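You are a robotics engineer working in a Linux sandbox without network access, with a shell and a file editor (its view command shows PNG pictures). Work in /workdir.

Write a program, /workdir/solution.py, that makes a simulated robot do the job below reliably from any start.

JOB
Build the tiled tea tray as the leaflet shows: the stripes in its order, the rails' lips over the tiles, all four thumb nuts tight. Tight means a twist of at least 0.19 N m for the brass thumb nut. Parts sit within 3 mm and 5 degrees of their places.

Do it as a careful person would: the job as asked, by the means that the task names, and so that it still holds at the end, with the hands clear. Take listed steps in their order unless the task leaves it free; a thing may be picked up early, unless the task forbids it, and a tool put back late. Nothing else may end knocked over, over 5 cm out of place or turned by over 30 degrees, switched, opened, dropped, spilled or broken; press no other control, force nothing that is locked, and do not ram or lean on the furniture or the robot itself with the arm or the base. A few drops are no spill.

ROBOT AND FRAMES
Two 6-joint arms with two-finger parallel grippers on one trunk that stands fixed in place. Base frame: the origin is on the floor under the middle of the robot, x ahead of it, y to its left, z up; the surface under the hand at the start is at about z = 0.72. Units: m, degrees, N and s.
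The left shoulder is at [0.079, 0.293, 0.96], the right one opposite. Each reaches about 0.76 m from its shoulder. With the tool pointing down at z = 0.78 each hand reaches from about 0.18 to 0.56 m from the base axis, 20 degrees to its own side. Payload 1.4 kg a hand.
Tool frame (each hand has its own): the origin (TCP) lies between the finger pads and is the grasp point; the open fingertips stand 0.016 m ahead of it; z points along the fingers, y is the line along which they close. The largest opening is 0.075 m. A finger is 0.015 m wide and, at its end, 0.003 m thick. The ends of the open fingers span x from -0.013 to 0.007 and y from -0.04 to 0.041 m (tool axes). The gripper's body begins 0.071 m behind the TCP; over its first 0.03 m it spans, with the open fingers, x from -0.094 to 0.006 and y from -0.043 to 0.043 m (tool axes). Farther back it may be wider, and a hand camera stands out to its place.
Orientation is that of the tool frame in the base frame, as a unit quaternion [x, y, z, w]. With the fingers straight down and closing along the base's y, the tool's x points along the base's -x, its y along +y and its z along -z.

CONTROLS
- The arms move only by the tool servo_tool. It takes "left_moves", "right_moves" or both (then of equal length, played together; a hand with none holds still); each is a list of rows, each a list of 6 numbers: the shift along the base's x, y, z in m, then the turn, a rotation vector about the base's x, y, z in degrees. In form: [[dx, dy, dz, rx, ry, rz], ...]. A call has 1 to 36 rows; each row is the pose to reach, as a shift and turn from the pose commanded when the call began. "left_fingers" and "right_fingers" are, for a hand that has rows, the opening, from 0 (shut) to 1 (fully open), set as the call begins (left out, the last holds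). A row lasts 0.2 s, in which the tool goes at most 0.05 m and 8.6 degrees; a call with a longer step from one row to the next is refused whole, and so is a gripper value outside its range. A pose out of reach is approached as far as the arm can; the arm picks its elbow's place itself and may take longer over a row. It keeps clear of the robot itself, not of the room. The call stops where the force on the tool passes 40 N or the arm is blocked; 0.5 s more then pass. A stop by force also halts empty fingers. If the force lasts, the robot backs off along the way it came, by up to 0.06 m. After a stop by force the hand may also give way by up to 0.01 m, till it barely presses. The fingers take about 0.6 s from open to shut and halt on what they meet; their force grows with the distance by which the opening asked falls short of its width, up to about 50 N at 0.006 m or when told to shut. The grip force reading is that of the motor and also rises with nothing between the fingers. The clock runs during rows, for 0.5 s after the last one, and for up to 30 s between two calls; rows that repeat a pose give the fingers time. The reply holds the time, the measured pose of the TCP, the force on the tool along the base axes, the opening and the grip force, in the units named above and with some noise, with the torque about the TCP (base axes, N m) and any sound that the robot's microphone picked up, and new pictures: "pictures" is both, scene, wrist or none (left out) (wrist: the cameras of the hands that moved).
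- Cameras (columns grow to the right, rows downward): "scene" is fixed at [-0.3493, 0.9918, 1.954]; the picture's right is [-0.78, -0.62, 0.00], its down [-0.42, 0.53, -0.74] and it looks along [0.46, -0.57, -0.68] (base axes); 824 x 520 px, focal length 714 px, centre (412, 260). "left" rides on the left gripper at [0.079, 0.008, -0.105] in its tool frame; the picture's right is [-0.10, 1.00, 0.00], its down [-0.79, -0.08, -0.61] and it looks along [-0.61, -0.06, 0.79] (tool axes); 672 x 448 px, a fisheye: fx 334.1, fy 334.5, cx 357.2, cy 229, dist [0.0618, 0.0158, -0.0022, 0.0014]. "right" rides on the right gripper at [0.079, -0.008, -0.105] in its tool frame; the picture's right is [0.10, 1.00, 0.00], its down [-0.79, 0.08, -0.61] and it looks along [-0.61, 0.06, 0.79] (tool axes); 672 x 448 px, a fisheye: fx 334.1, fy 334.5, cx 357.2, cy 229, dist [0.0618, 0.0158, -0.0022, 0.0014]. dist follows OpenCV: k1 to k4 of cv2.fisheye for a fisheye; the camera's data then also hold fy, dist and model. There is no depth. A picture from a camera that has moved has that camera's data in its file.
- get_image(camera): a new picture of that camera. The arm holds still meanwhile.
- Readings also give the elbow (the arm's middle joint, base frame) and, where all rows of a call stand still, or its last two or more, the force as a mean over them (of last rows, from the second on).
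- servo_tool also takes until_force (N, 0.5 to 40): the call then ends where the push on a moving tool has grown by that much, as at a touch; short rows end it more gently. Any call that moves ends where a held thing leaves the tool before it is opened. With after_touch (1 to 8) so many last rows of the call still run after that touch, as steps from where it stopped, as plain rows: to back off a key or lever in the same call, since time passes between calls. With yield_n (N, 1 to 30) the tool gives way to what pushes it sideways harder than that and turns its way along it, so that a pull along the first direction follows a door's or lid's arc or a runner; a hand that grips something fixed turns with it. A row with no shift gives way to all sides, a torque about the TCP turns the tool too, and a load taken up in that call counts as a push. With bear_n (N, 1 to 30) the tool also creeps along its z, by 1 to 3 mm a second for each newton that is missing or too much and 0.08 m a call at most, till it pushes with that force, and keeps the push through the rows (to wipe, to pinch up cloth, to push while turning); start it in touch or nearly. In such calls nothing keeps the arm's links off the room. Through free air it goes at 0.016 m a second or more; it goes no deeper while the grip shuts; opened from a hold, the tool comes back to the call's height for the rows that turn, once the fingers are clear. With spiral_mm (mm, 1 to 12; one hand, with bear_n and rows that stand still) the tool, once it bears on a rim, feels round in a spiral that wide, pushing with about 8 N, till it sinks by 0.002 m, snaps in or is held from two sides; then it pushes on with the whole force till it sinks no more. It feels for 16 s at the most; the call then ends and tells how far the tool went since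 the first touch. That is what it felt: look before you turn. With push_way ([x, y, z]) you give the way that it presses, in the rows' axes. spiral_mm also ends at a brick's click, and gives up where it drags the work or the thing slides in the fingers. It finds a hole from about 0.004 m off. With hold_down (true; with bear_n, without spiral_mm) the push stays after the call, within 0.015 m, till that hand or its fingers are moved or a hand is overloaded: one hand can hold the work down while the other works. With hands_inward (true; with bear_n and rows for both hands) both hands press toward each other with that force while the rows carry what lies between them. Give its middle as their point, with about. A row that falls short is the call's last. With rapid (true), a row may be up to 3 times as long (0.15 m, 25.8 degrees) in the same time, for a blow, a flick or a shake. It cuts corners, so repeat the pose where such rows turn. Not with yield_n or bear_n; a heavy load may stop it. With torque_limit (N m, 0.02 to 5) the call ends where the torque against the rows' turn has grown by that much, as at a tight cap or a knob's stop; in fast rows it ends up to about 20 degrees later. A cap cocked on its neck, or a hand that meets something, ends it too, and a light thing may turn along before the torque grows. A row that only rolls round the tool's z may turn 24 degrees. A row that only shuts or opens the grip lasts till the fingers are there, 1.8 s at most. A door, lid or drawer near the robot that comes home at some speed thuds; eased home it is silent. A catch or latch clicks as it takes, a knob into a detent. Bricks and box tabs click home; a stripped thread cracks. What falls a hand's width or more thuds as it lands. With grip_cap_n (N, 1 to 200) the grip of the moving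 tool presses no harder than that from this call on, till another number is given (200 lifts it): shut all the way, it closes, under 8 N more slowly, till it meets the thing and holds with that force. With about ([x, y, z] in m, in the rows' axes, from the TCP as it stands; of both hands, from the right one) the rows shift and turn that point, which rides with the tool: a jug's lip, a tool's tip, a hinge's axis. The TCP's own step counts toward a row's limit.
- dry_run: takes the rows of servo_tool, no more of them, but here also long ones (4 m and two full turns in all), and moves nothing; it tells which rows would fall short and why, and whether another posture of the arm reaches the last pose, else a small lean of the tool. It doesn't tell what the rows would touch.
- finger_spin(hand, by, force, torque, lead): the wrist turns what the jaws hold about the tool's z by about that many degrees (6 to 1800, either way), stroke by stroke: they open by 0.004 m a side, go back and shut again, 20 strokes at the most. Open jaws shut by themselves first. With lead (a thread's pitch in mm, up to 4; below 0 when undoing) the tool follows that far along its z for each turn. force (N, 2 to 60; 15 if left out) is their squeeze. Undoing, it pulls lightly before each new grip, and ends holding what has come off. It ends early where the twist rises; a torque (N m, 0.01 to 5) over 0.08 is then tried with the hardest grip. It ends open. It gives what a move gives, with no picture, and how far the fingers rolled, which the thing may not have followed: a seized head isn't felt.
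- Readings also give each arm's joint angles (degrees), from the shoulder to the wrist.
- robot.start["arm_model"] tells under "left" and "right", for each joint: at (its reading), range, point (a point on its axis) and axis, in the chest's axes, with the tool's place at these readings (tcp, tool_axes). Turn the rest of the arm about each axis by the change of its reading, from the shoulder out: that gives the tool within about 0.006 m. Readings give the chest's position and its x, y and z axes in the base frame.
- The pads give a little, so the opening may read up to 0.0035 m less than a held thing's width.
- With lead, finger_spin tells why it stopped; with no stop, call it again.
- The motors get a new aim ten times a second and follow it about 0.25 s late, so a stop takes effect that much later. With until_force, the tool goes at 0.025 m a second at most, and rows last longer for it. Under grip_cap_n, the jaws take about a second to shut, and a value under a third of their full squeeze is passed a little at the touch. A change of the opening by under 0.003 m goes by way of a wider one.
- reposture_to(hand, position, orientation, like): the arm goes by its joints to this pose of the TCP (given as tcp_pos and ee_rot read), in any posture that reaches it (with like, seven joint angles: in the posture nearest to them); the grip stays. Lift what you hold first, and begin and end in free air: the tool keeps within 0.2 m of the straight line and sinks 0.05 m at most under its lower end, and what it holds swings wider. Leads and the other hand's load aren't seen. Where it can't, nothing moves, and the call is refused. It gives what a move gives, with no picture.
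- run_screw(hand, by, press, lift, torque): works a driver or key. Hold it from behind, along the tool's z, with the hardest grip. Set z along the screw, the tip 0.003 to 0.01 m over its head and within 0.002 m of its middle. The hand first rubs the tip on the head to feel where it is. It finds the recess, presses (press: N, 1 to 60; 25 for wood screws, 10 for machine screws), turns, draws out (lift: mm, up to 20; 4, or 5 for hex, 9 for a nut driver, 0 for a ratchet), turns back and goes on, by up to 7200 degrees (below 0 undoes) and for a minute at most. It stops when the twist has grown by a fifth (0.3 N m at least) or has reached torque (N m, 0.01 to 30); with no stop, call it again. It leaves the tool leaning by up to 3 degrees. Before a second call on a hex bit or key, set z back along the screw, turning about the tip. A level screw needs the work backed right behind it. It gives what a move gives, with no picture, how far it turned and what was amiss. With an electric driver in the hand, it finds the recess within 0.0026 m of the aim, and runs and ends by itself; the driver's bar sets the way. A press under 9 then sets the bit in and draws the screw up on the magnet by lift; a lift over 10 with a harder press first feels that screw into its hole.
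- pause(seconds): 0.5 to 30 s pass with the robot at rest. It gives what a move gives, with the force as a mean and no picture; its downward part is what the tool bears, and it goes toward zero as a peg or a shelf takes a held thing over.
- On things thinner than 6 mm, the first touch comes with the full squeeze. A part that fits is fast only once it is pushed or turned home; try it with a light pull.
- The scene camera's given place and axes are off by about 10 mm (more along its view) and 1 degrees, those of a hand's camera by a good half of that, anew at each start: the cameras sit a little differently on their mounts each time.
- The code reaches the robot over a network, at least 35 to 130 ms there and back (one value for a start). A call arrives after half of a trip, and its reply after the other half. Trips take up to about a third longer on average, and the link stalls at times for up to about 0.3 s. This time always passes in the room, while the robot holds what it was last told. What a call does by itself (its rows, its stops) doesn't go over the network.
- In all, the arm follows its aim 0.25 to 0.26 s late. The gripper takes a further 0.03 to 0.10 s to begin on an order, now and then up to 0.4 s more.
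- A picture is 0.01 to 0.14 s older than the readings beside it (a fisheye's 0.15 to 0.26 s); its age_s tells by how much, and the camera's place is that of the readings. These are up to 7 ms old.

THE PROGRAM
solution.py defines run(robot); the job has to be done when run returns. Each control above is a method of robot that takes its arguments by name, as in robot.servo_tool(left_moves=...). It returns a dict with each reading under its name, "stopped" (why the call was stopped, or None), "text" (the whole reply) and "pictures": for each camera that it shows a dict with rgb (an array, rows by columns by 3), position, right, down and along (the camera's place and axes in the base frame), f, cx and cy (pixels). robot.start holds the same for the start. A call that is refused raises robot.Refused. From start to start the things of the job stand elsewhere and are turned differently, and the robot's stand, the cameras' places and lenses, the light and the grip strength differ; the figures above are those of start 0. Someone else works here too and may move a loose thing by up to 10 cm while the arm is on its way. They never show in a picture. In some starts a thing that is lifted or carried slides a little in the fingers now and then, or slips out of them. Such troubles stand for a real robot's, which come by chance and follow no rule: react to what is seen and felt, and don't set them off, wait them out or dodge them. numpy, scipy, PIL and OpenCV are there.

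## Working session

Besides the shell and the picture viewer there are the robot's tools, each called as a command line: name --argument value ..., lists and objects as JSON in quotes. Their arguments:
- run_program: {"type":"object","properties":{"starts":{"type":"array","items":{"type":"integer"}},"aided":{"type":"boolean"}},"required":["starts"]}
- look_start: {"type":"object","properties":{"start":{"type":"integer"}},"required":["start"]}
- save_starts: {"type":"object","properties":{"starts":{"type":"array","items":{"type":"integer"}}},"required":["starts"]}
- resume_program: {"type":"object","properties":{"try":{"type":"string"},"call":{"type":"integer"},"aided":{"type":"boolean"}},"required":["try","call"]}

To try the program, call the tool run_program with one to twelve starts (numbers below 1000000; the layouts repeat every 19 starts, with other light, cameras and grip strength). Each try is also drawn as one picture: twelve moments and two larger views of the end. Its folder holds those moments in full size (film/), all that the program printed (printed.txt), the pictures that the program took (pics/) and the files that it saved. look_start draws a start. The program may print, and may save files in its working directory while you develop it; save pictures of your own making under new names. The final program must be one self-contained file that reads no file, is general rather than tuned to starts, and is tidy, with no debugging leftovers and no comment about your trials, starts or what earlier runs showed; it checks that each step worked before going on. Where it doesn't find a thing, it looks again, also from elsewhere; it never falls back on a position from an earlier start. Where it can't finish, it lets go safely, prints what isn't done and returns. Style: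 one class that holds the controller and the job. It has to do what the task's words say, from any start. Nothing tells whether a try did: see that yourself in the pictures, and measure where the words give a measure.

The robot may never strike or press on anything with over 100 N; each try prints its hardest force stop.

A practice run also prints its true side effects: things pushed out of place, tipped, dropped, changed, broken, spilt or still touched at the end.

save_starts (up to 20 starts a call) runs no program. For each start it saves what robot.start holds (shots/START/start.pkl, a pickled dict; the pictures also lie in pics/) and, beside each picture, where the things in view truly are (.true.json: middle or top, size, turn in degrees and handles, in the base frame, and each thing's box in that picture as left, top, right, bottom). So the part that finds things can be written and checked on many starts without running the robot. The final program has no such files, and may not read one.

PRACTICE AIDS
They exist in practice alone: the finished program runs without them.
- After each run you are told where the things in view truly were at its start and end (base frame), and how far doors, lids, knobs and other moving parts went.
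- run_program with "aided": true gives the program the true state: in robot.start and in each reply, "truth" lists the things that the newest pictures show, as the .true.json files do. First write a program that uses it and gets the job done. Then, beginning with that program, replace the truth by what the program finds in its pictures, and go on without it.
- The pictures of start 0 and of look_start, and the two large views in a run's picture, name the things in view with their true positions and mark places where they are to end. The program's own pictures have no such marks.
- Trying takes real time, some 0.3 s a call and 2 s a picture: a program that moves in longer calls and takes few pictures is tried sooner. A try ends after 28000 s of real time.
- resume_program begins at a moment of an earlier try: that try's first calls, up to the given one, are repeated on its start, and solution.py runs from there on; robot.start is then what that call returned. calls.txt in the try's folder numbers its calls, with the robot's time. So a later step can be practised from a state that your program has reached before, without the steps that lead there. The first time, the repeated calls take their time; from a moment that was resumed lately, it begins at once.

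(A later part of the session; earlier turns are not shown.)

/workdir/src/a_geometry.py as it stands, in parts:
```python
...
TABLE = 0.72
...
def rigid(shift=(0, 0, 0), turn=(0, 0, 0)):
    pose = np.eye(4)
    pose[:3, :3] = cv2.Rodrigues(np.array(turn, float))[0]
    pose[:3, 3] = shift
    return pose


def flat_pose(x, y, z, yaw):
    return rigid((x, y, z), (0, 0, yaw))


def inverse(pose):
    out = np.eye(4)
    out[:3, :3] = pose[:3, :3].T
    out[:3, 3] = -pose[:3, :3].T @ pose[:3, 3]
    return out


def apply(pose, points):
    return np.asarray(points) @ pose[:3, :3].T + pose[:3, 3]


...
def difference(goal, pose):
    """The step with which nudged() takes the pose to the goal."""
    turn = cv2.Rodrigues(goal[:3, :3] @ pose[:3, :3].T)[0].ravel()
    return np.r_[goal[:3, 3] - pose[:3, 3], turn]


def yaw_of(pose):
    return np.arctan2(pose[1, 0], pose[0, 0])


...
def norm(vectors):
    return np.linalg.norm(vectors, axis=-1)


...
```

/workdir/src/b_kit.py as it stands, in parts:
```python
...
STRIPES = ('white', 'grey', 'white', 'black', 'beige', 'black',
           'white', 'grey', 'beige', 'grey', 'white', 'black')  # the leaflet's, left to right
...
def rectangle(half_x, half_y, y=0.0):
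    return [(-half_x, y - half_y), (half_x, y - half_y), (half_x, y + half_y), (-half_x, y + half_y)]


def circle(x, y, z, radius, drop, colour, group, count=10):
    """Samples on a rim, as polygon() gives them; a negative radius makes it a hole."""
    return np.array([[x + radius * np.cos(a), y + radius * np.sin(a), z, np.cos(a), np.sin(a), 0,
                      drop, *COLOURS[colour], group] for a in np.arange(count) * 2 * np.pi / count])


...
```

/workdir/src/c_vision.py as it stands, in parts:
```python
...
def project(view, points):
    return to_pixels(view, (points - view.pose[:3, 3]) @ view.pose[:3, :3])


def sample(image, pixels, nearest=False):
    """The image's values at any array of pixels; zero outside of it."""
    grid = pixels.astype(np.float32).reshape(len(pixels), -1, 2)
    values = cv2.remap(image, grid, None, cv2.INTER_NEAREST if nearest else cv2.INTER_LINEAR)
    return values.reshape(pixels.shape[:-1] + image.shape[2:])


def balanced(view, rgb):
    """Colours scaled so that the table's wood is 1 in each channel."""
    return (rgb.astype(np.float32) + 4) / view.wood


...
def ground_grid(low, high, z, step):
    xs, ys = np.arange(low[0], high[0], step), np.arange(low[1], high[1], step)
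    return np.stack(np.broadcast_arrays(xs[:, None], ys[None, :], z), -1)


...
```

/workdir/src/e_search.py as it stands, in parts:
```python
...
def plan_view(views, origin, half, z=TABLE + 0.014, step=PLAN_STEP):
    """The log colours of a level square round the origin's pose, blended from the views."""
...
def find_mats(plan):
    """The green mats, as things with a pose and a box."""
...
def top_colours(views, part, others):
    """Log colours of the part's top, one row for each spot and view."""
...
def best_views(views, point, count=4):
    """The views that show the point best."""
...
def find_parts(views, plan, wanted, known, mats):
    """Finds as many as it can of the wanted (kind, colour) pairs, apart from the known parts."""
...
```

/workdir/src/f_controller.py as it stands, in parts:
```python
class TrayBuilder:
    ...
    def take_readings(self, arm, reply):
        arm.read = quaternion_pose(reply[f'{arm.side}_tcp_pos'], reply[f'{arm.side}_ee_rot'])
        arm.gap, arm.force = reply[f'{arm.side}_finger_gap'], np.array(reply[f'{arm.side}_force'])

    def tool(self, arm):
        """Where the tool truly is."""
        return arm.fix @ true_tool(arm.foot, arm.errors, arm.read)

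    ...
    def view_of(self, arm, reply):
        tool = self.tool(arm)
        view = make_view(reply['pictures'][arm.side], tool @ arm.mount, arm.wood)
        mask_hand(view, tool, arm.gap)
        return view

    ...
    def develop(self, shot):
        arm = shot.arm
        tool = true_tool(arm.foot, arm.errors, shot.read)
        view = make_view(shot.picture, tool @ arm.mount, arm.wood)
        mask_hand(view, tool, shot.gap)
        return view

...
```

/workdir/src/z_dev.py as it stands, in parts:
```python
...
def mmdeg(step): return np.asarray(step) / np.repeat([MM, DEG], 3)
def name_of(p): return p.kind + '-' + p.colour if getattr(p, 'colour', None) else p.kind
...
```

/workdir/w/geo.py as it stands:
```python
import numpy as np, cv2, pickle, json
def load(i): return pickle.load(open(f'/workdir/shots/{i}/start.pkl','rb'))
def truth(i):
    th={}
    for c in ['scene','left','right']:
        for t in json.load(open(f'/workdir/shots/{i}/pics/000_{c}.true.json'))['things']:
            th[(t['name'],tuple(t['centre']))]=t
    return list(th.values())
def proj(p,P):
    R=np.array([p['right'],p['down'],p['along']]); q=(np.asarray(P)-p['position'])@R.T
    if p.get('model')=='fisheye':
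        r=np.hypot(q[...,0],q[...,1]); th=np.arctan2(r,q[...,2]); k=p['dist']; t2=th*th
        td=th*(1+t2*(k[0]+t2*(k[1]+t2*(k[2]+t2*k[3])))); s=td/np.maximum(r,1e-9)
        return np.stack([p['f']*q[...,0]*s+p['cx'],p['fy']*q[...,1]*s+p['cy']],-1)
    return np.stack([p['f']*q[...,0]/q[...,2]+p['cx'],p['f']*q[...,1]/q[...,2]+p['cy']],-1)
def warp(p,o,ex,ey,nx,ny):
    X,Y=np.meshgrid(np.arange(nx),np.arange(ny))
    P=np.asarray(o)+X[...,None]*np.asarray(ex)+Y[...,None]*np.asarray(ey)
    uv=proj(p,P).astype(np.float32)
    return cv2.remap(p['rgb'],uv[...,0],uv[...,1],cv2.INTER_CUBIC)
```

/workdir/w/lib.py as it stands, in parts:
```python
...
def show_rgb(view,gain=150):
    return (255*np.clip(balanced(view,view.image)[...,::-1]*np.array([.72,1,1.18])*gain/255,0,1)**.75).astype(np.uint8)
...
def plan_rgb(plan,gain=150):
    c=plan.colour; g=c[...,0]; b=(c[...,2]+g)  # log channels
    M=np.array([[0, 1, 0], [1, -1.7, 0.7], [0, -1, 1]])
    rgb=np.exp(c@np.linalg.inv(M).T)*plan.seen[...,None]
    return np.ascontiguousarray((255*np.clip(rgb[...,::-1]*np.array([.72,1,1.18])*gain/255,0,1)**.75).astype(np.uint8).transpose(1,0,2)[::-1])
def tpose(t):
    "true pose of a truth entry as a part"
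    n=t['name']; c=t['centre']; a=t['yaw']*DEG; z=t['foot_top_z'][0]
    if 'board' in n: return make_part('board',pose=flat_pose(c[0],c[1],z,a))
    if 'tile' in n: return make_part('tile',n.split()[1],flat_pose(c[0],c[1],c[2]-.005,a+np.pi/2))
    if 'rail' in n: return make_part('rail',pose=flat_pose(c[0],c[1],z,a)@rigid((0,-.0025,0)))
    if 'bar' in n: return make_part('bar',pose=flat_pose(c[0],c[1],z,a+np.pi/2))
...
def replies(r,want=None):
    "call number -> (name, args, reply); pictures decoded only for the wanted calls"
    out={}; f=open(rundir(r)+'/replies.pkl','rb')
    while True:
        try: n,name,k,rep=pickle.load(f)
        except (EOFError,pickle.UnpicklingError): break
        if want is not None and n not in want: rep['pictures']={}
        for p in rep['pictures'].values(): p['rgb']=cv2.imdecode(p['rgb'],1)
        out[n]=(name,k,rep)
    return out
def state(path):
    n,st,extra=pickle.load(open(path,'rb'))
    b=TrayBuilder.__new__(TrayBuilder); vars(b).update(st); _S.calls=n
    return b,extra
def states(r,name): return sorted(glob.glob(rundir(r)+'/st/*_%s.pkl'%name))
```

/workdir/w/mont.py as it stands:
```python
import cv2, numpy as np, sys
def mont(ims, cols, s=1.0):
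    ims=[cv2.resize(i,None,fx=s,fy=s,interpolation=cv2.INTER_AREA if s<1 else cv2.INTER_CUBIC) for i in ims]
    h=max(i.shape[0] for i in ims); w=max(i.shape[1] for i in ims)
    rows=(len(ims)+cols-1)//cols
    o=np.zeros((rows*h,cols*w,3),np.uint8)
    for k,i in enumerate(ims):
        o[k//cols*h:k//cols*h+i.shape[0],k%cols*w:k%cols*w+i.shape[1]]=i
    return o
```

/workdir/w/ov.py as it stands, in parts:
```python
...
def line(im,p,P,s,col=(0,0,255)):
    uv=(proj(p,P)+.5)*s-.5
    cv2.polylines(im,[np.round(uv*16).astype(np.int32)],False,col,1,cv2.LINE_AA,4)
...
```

View /workdir/w/a.png

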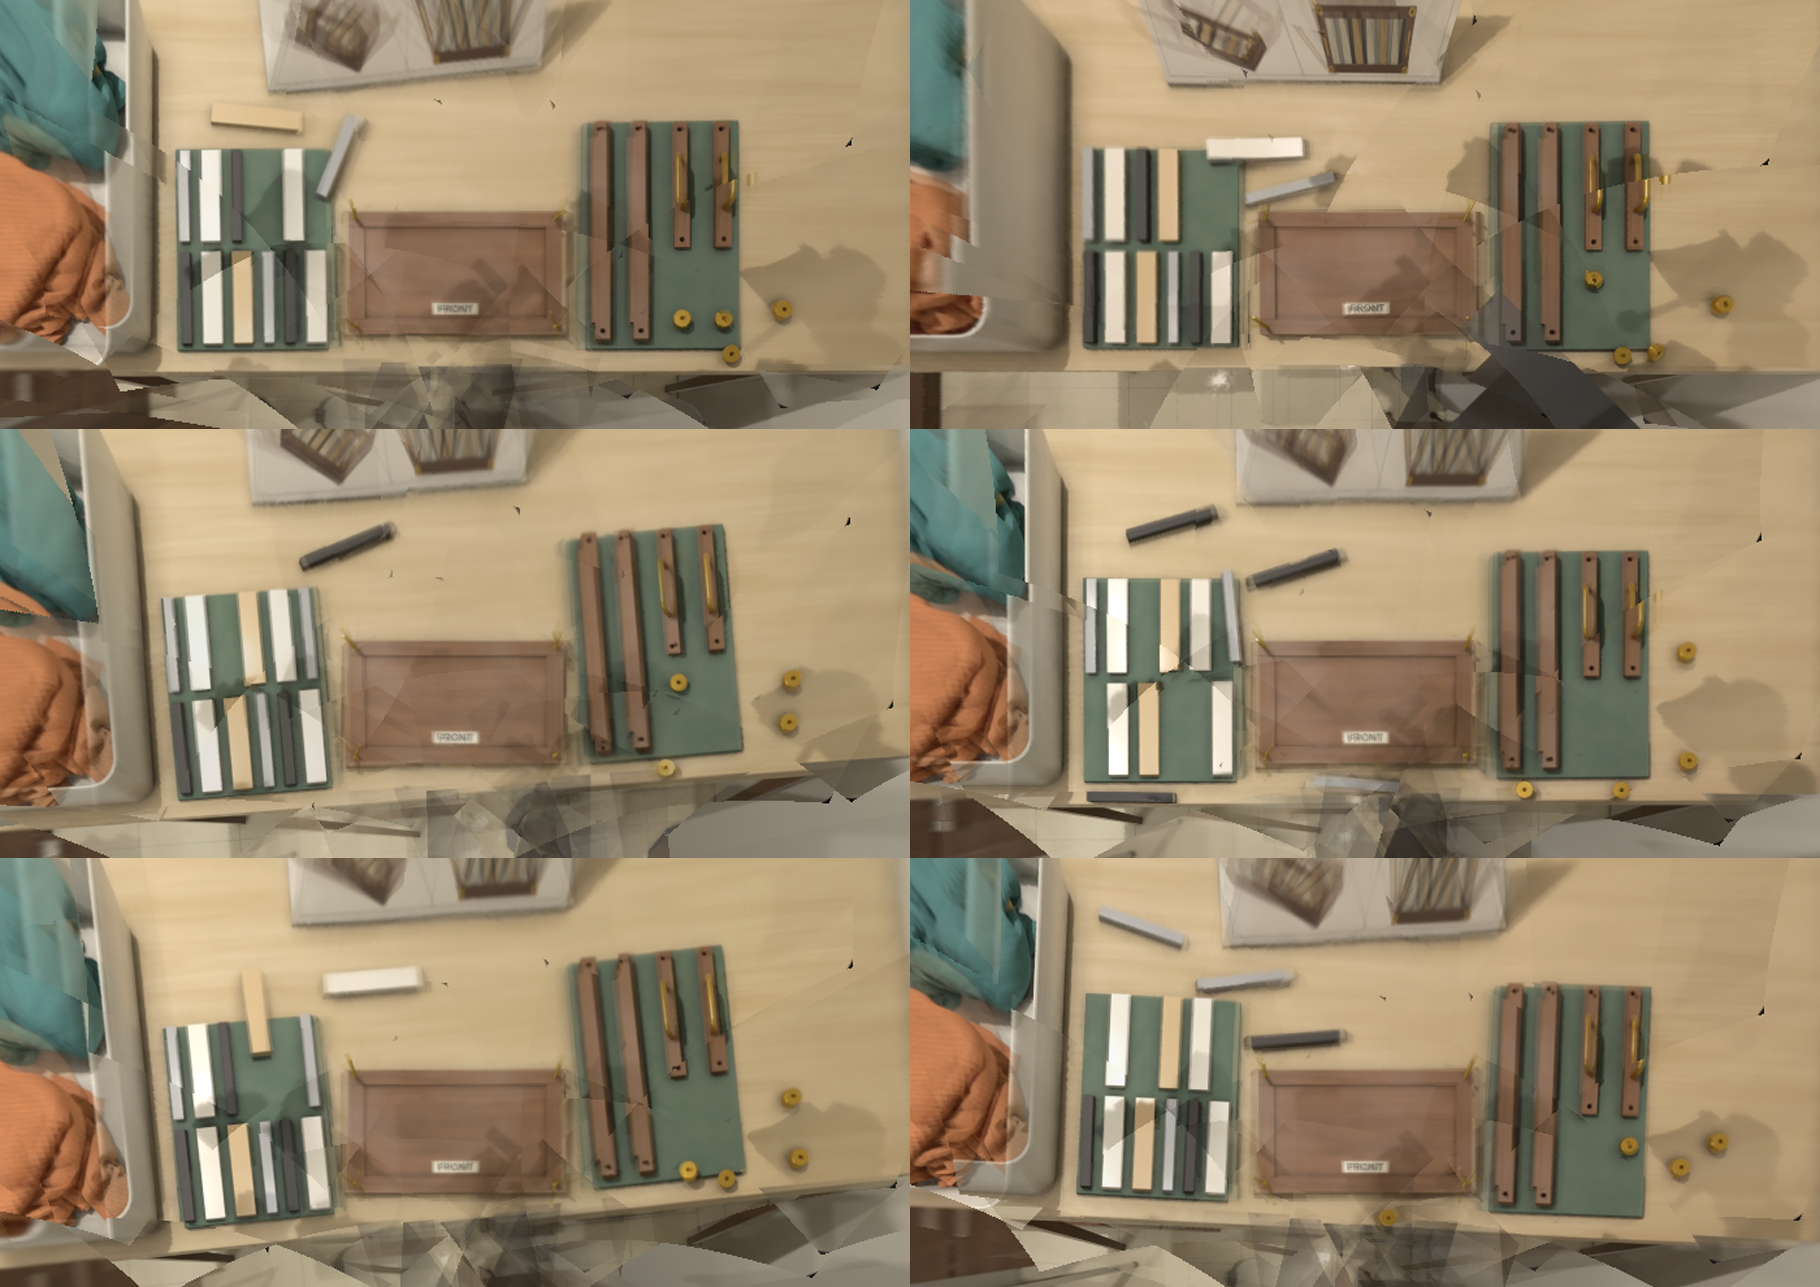

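```bash
cd /workdir; cat > w/s2.py <<'E'
from lib import *
b,_=state(states('005_start19','end')[0])
R=replies('005_start19',(29,31,30,28))
ims=[]
for n in sorted(R):
    rep=R[n][2]
    if n>=28 and rep['pictures']:
        L,Rr=b.arms['left'],b.arms['right']
        b.take_readings(L,rep); b.take_readings(Rr,rep)
        v=b.view_of(L,rep); im=cv2.resize(show_rgb(v,260),None,fx=1.4,fy=1.4)
        T=b.tool(Rr)
        for z in np.arange(0.0,-0.26,-0.02):
            for k in np.arange(-.12,.121,.02):
                p=(k,0,z) if n<30 else (0,k,z)
                u=project(v,apply(T,np.array(p)))*1.4
                cv2.circle(im,(int(u[0]),int(u[1])),3 if abs(k)<1e-6 or abs(z+.1)<1e-6 else 1,(0,255,255),-1)
        ims.append(im)
cv2.imwrite('w/a.png',mont(ims,2))
E
python w/s2.py
```

```text
(no output)
```

View /workdir/w/a.png

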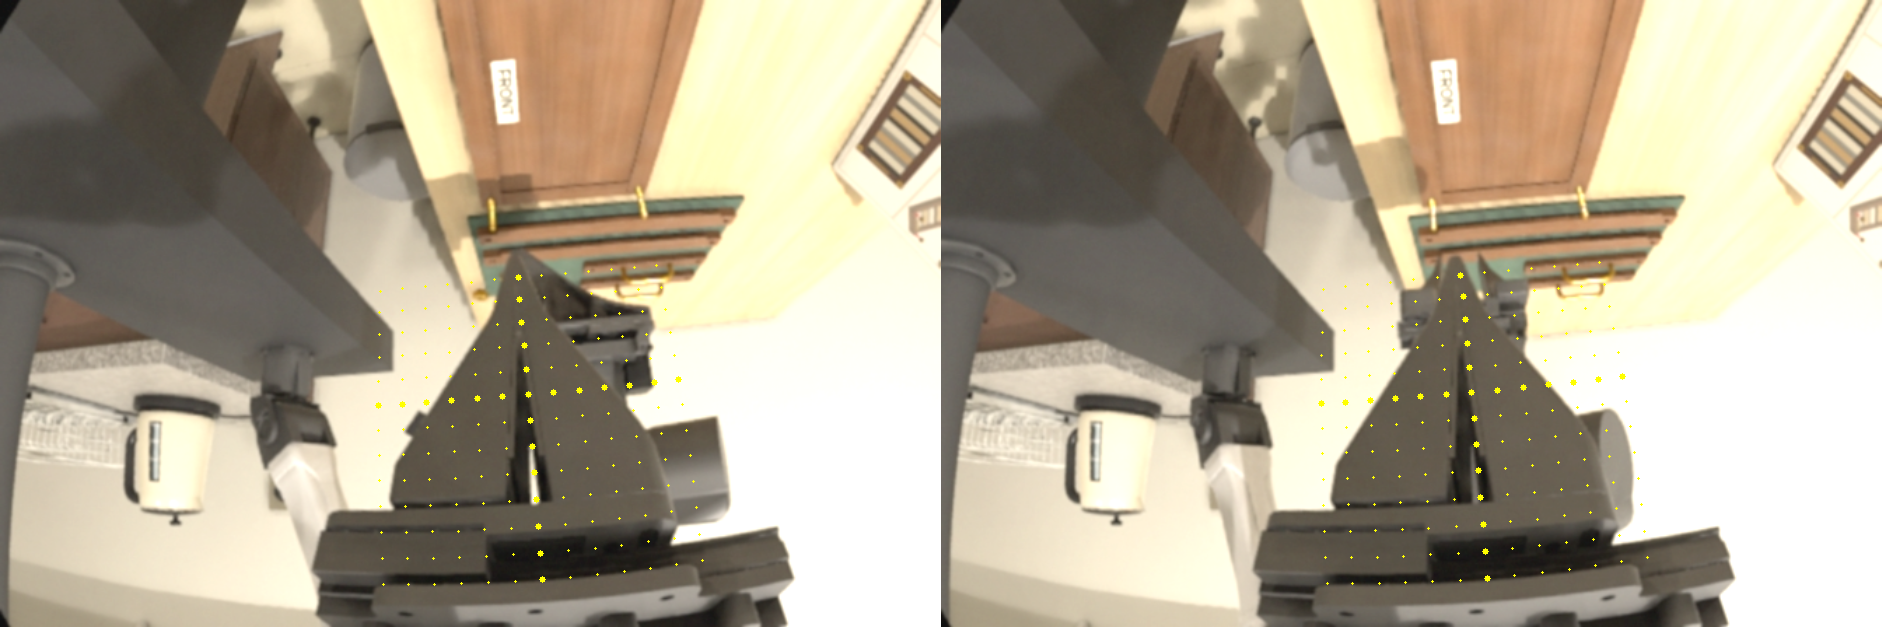

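```bash
cd /workdir; ls runs/005_start19/film | tr '\n' ' '; python - <<'E'
import cv2,numpy as np
a=cv2.imread('runs/005_start19/film.png'); print(a.shape)
E
```

```text
00_0s.png 01_14s.png 02_21s.png 03_35s.png 04_42s.png 05_57s.png 06_64s.png 07_78s.png 08_88s.png 09_101s.png 10_107s.png 11_116s.png (1000, 1280, 3)
```

View /workdir/runs/005_start19/film.png

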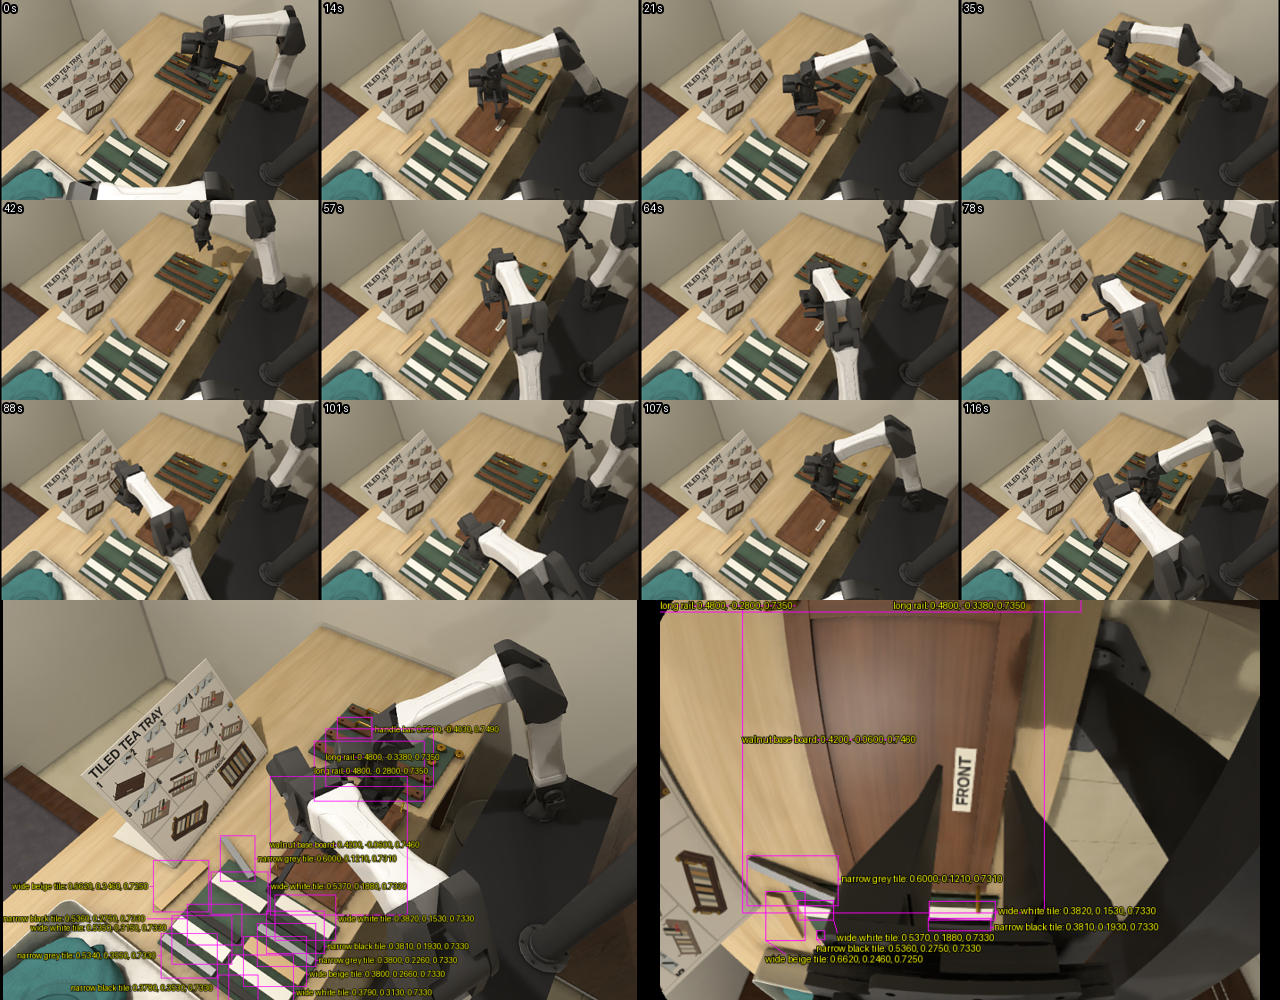

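```bash
cd /workdir; cat > w/s3.py <<'E'
from lib import *
ims=[]
for s in (19,20,24,31):
    b,(sight,shots)=state(states('005_start%d'%s,'shots')[0])
    views=[b.develop(x) for x in sight+shots]
    t0=time.time()
    step=.005
    zs=np.arange(0,.24,.008)
    cost=[]
    for z in zs:
        grid=apply(flat_pose(*b.board.pose[:2,3],TABLE+z,yaw_of(b.board.pose)),ground_grid((-.62,-.2),(.3,.52),0.,step))
        S=0;S2=0;W=0
        for v in views:
            px=project(v,grid); w=sample(v.clear,px,True).astype(np.float32)
            sight_=v.pose[:3,3]-grid; w*=(sight_[...,2]/(sight_**2).sum(-1))**1*(sight_[...,2]>0.05)
            c=np.log(balanced(v,sample(v.image,px))); c=c-cv2.blur(c,(7,7))
            S=S+w[...,None]*c; S2=S2+w[...,None]*c*c; W=W+w
        W=W+1e-6
        num=cv2.blur(((S/W[...,None])**2).sum(-1),(5,5)); den=cv2.blur((S2/W[...,None]).sum(-1),(5,5))
        cost.append(num/(den+0.003))
    cost=np.array(cost); h=cost.argmax(0); c=cost.max(0)
    print(time.time()-t0)
    im=cv2.applyColorMap((h*255//len(zs)).astype(np.uint8),cv2.COLORMAP_TURBO)*(c>.4)[...,None].astype(np.uint8)
    ims.append(np.ascontiguousarray(im.transpose(1,0,2)[::-1]))
cv2.imwrite('w/a.png',mont(ims,4,2.5))
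b,(sight,shots)=state(states('005_start19','shots')[0])
cv2.imwrite('w/b.png',mont([show_rgb(b.develop(x)) for x in shots[5:9]],2,1))
E
python w/s3.py
```

```text
5.133225917816162
4.475209474563599
6.000060081481934
6.106915712356567
```

View /workdir/w/a.png

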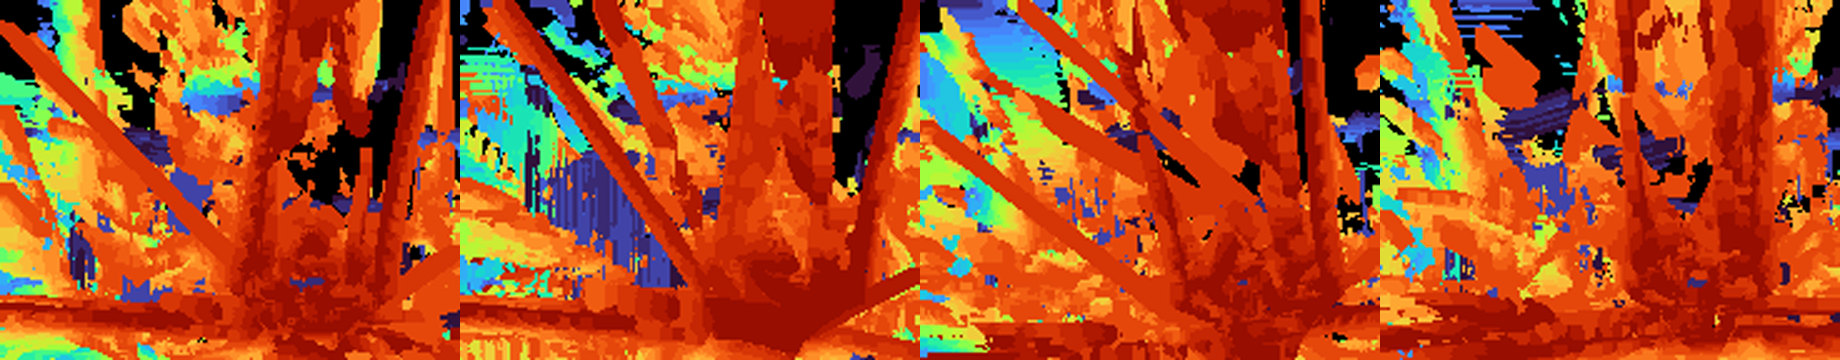

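View /workdir/w/b.png

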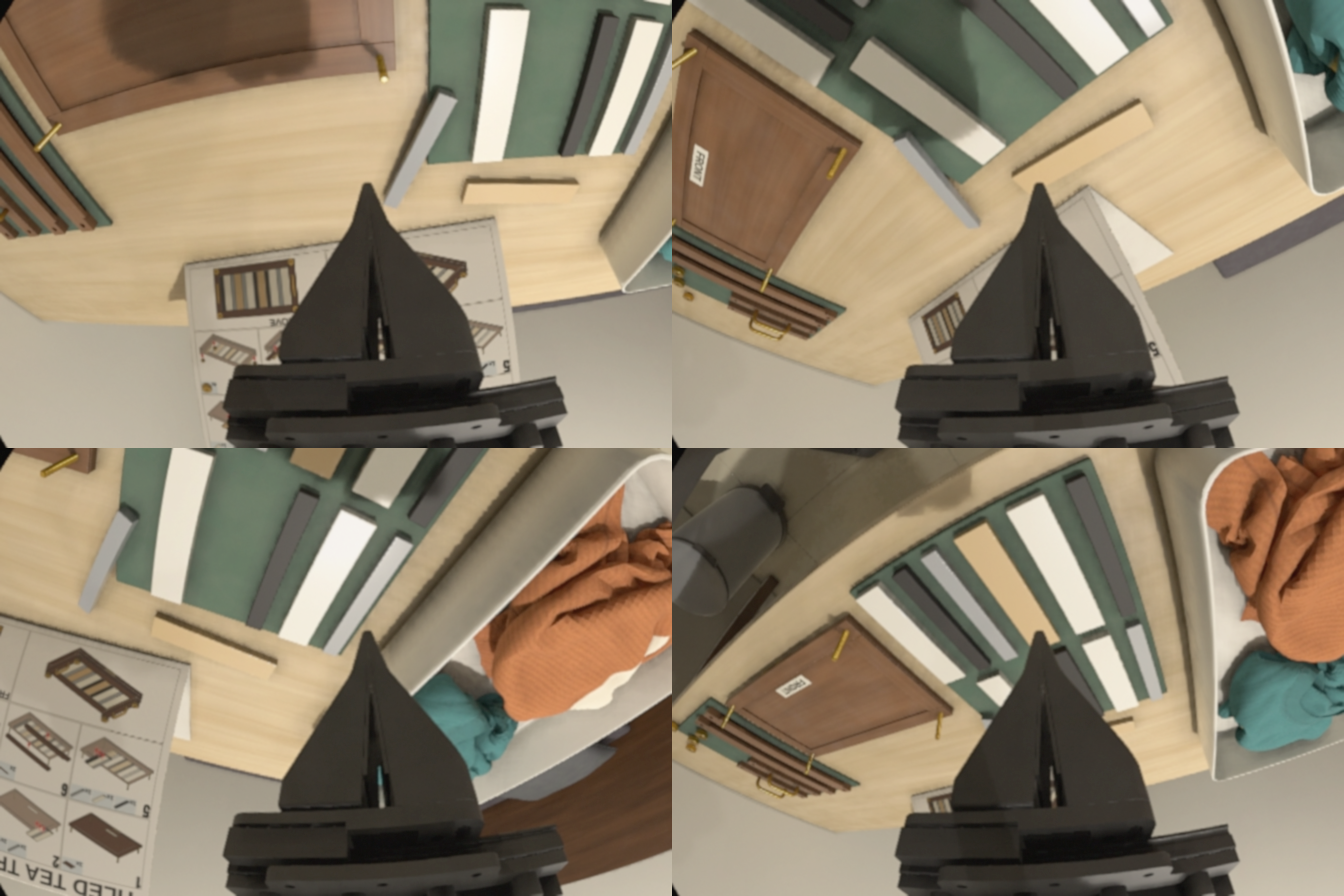

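```bash
cd /workdir; cat > w/s4.py <<'E'
from lib import *
b,(sight,shots)=state(states('005_start19','shots')[0])
views=[b.develop(x) for x in shots[7:10]]+[b.develop(sight[9])]
print([ (inverse(b.board.pose)@v.pose)[:3,3] for v in views])
ims=[]
for z in (0,.08,.10,.11,.12,.13,.14,.16):
    grid=apply(b.board.pose@rigid((0,0,z)),ground_grid((-.52,-.2),(-.38,.3),0.,.001))
    ch=[np.clip(balanced(v,sample(v.image,project(v,grid)))[...,2]*110,0,255)*sample(v.clear,project(v,grid),True) for v in views[:3]]
    im=np.ascontiguousarray(np.dstack(ch).astype(np.uint8).transpose(1,0,2)[::-1])
    for u in range(0,140,20): cv2.line(im,(u,0),(u,8),(255,255,255))
    cv2.putText(im,str(z),(5,25),0,.5,(255,255,255))
    ims.append(im)
cv2.imwrite('w/a.png',mont(ims,8,1.6))
E
python w/s4.py
```

```text
[array([-0.32, -0.04,  0.25]), array([-0.41, -0.19,  0.25]), array([-0.26, -0.22,  0.25]), array([ 0.04, -0.12,  0.25])]
```

View /workdir/w/a.png

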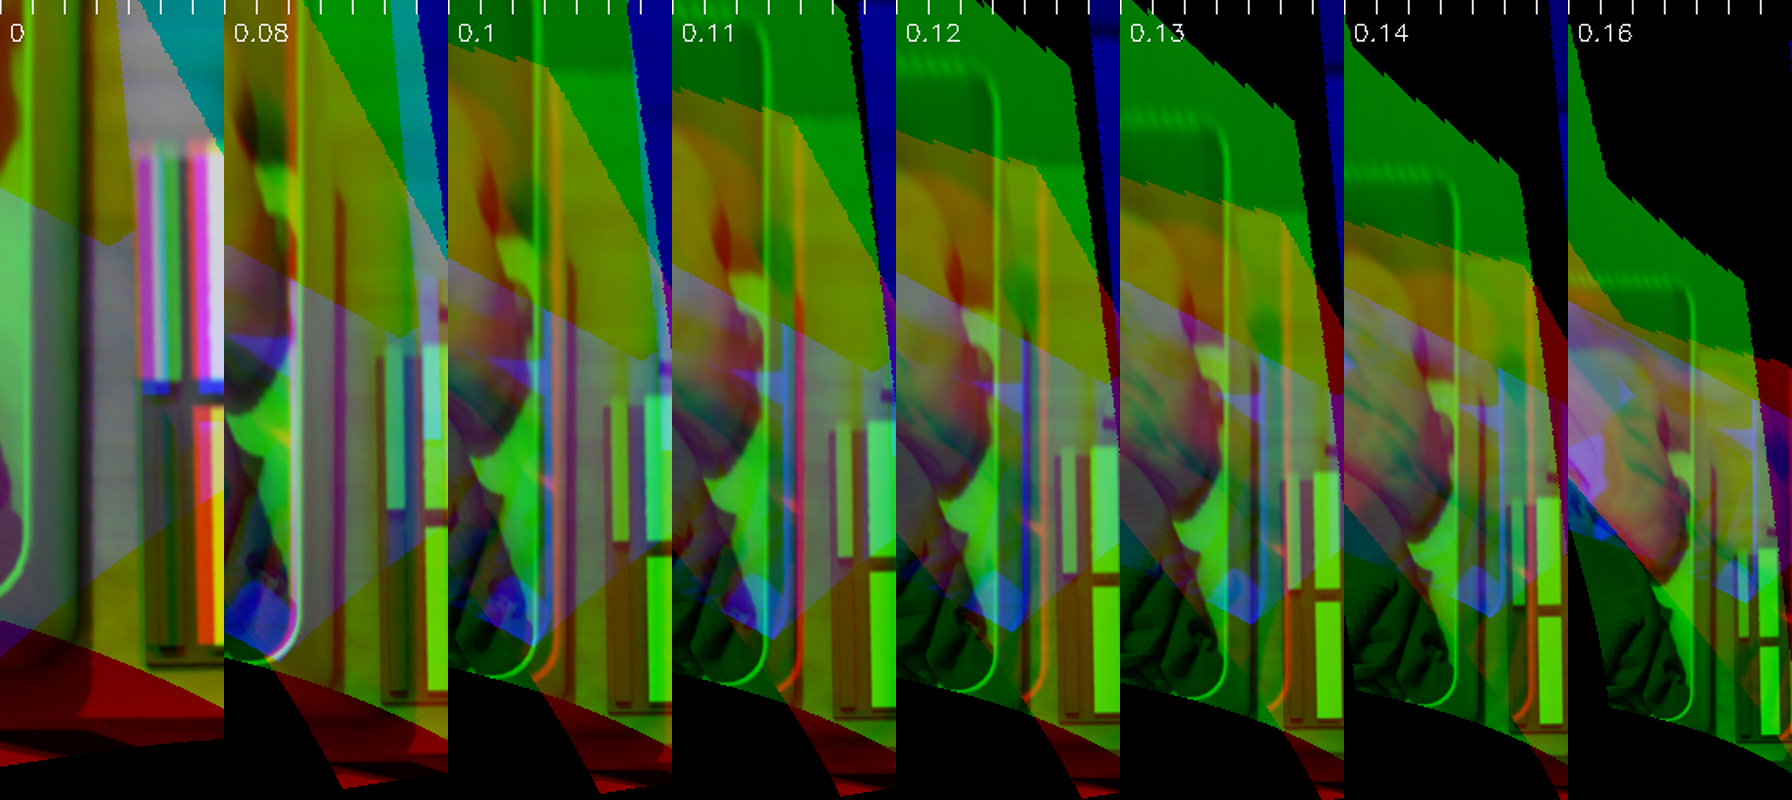

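```bash
cd /workdir; cat > w/s5.py <<'E'
from lib import *
KIT=[('tile',c) for c in STRIPES]+[('rail',None)]*2+[('bar',None)]*2+[('nut',None)]*4
ims=[]; cols={}
for s in map(int,sys.argv[1:]):
    b,(sight,shots)=state(states('005_start%d'%s,'shots')[0])
    t0=time.time()
    views=[b.develop(x) for x in sight+shots]
    plan=plan_view(views,b.board.pose@rigid((0,.10,0)),(.64,.30))
    mats=find_mats(plan); t1=time.time()
    parts=find_parts(views,plan,KIT,[b.board],mats)
    T=[tpose(t) for t in truth(s%19)]; tb=[t for t in T if t.kind=='board'][0]
    M=b.board.pose@inverse(tb.pose)
    print('==',s,len(parts),len(mats),'time %.1f %.1f'%(t1-t0,time.time()-t1))
    im=cv2.resize(plan_rgb(plan),None,fx=1.4,fy=1.4)
    inv=inverse(b.board.pose@rigid((0,.10,0)))
    def px(P): q=apply(inv,P); return np.c_[(q[:,0]+.64)/.002+.5,(.30-q[:,1])/.002-.5]*1.4
    for p in parts:
        t=min(T,key=lambda t:norm((M@t.pose)[:3,3]-p.pose[:3,3])); d=mmdeg(difference(M@t.pose,p.pose))
        ok=name_of(t)==name_of(p) and norm(d[:2])<5
        c=top_colours(best_views(views,p.pose[:3,3]),p,[]); cols.setdefault(name_of(p),[]).append(np.r_[np.median(c[:,:2],0),np.percentile(c[:,2],25)])
        if not ok and p.kind!='nut' or p.merit<.6: print(name_of(p),'%.2f'%p.merit,name_of(t),d[:3])
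        cv2.polylines(im,[px(apply(p.pose,np.c_[rectangle(*p.size[:2]/2),np.zeros(4)])).round().astype(np.int32)],True,(0,255,0) if ok else (255,0,255),1)
    for m in mats: cv2.polylines(im,[px(apply(m.pose,np.c_[rectangle(*m.boxes[0,1,:2]),np.zeros(4)])).round().astype(np.int32)],True,(255,255,0),1)
    ims.append(im)
for k,v in cols.items(): print(k,np.mean(v,0),np.std(v,0))
cv2.imwrite('w/a.png',mont(ims,2))
E
python w/s5.py 19 20 24 31 34 36
```

```text
== 19 18 2 time 1.5 12.3
rail 0.60 rail [-0.06  3.59  0.3 ]
bar 0.58 bar [-2.75 68.69  2.48]
nut 0.57 rail [133.8   68.    -1.14]
tile-black 0.56 tile-black [ 0.33 -1.12  1.4 ]
nut 0.56 rail [132.32 133.66  -0.21]
tile-grey 0.54 tile-grey [-1.55 -1.7   0.19]
nut 0.54 bar [185.58 166.27   5.65]
nut 0.53 rail [184.46 148.25   7.58]
== 20 18 2 time 1.1 16.3
rail 0.56 rail [5.46 3.57 2.39]
rail 0.48 rail [4.78 3.44 3.51]
tile-black 0.64 tile-black [-6.12 -3.69  4.03]
tile-black 0.56 tile-black [-0.58 -2.17 -1.85]
nut 0.54 rail [99.62  1.08 -3.15]
bar 0.47 bar [48.93 50.51  0.62]
nut 0.42 rail [248.15 -11.23   7.99]
== 24 19 2 time 1.3 16.7
rail 0.56 rail [-1.23  0.7   0.02]
rail 0.56 rail [-1.05  1.05  0.72]
tile-white 0.77 tile-white [ 5.14 -3.28  1.97]
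tile-grey 0.69 tile-grey [ 4.97 -2.13  3.07]
bar 0.63 bar [-2.9  64.37 -1.4 ]
tile-white 0.63 tile-white [ 1.06 -4.95  2.11]
tile-white 0.59 tile-white [-0.09 -9.13  3.56]
tile-grey 0.58 tile-grey [-1.88 -7.    4.21]
tile-black 0.57 tile-black [ 4.98 -3.63  1.55]
bar 0.55 bar [-5.13  3.74  0.54]
nut 0.53 bar [142.36 178.76   6.1 ]
nut 0.52 rail [66.34 65.17 -2.73]
nut 0.51 bar [209.73 167.12   6.3 ]
nut 0.50 rail [193.91  33.73   6.  ]
== 31 19 2 time 1.5 17.5
rail 0.42 rail [-1.51 -3.98  1.91]
tile-white 0.69 tile-white [-1.16 -4.98  3.  ]
tile-white 0.69 tile-white [ 5.62 -2.34  1.88]
tile-grey 0.68 tile-grey [ 3.44 -3.84  2.41]
bar 0.60 bar [-2.62  4.92  1.15]
nut 0.59 bar [ 50.89 153.33   5.93]
tile-beige 0.57 tile-beige [ 0.84 -2.41  2.04]
nut 0.55 rail [196.73 109.64   5.72]
tile-beige 0.51 tile-beige [ 1.46 -3.31  1.08]
nut 0.50 rail [195.83  18.25   5.59]
nut 0.49 rail [153.47 217.37   4.  ]
== 34 18 2 time 1.2 16.3
rail 0.52 rail [-4.85  4.38  3.78]
rail 0.49 rail [ 1.47  1.31 -0.02]
tile-white 0.90 tile-white [-3.12 -4.22  2.73]
tile-grey 0.85 tile-grey [-3.94 -3.95  1.65]
tile-white 0.80 tile-white [-3.96 -3.58  1.59]
nut 0.56 rail [171.61  65.59  -1.92]
nut 0.54 bar [140.32 176.97   6.78]
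nut 0.53 rail [188.4  122.79   6.18]
bar 0.53 bar [-2.84  5.73  1.73]
nut 0.48 rail [167.52 240.89   4.83]
== 36 19 2 time 1.4 20.1
rail 0.56 rail [-0.46  0.35  1.03]
rail 0.49 rail [ 0.87  0.29 -0.32]
bar 0.58 bar [-6.71  4.54  1.82]
nut 0.54 bar [121.72 209.01   3.98]
tile-beige 0.53 tile-beige [ 1.6  -2.53  0.6 ]
nut 0.52 board [133.46  42.43  -3.24]
nut 0.51 rail [ 65.07 127.99  -1.94]
nut 0.47 bar [163.79 150.86   4.38]
rail [-0.75  0.17 -0.09] [0.05 0.01 0.02]
tile-white [0.37 0.04 0.2 ] [0.05 0.01 0.02]
tile-grey [0.02 0.05 0.25] [0.06 0.01 0.01]
tile-beige [ 0.1   0.01 -0.05] [0.03 0.01 0.02]
tile-black [-0.98  0.06  0.18] [0.06 0.01 0.03]
bar [-0.88  0.15 -0.12] [0.03 0.01 0.02]
nut [-0.53 -0.43 -0.96] [0.07 0.05 0.05]
```

View /workdir/w/a.png

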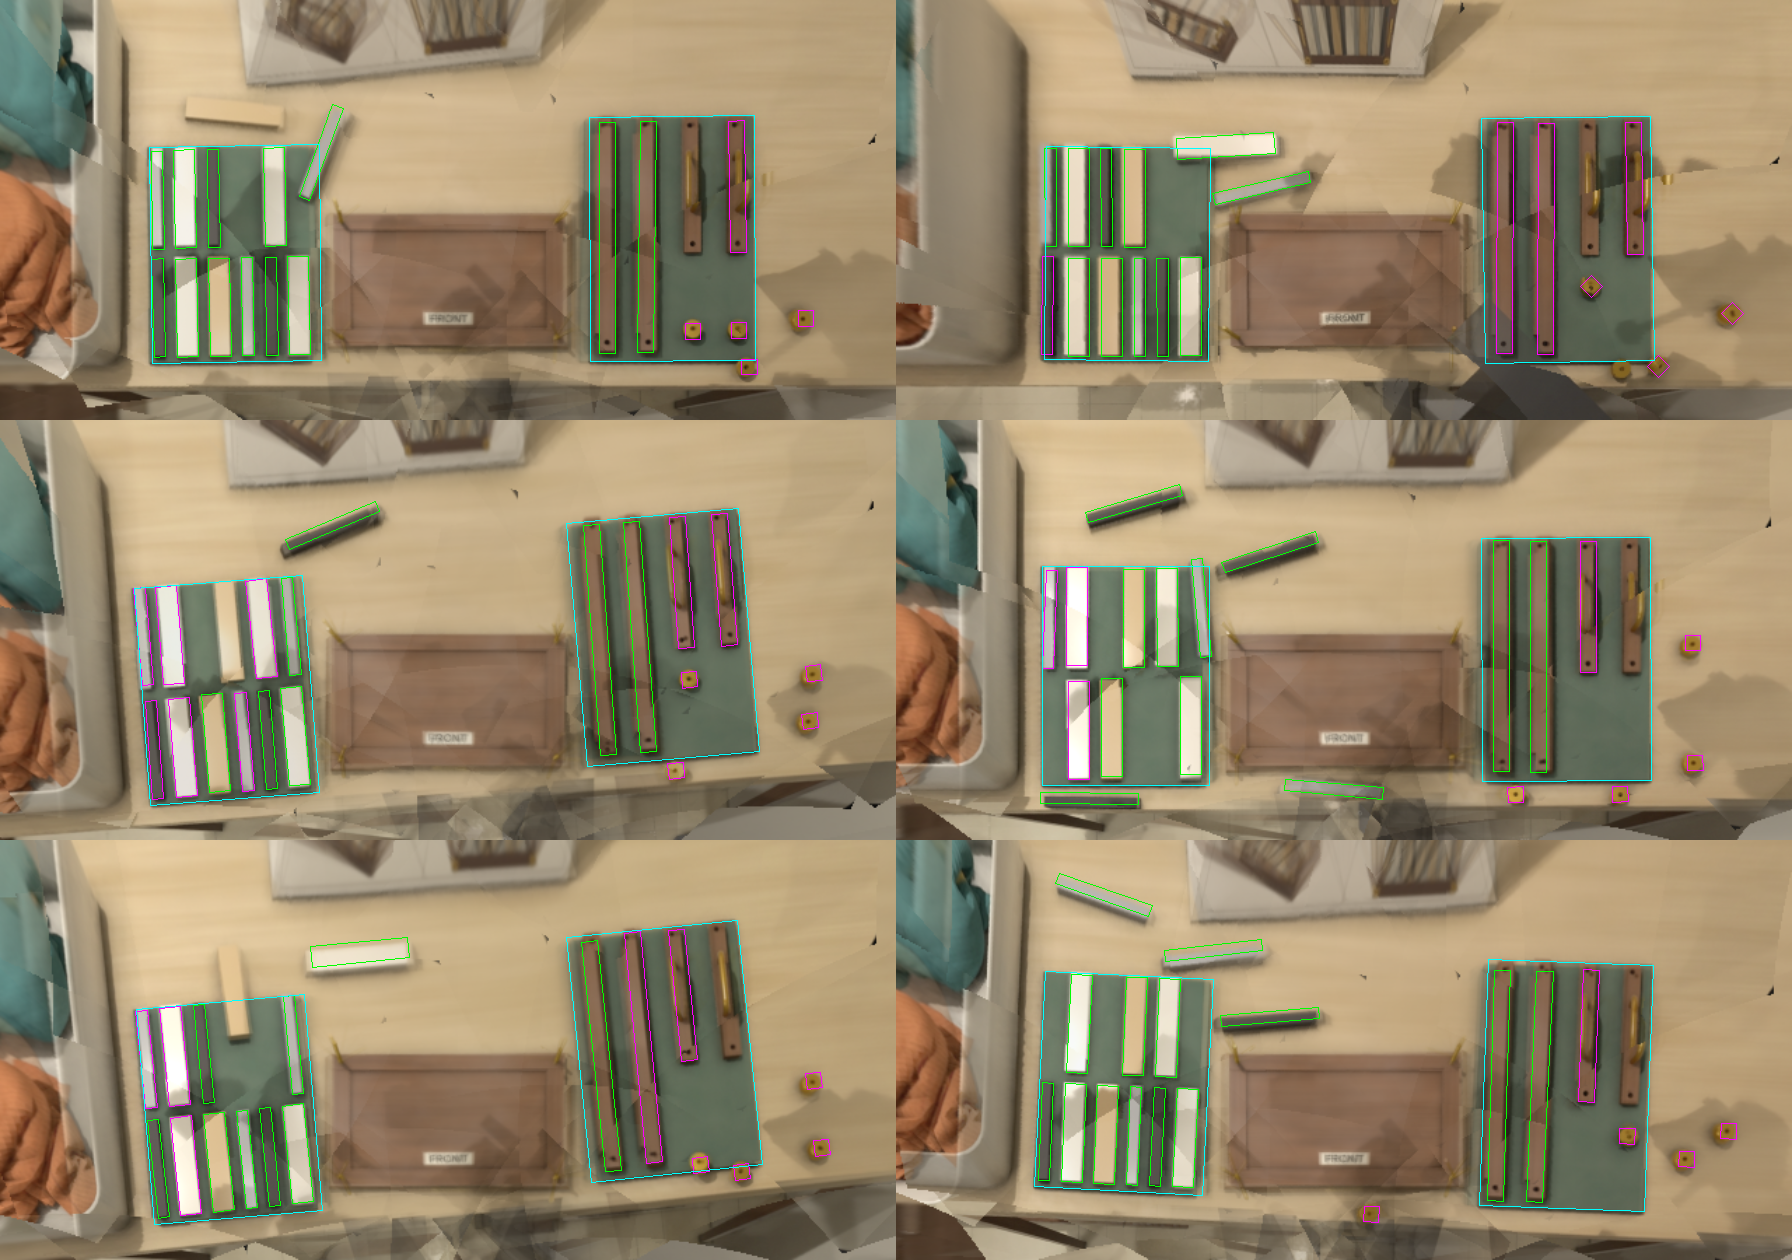

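```bash
cd /workdir; cat > w/s6.py <<'E'
from lib import *
log=pickle.load(open('runs/004_start0/log.pkl','rb'))
ims=[r['pictures']['right']['rgb'][...,::-1] for r in log if r['tag'] in('n0','n1','n2','n3')]
cv2.imwrite('w/a.png',mont([(255*(i[:330]/255.)**.7).astype(np.uint8) for i in ims],2,1.45))
E
python w/s6.py
```

```text
(no output)
```

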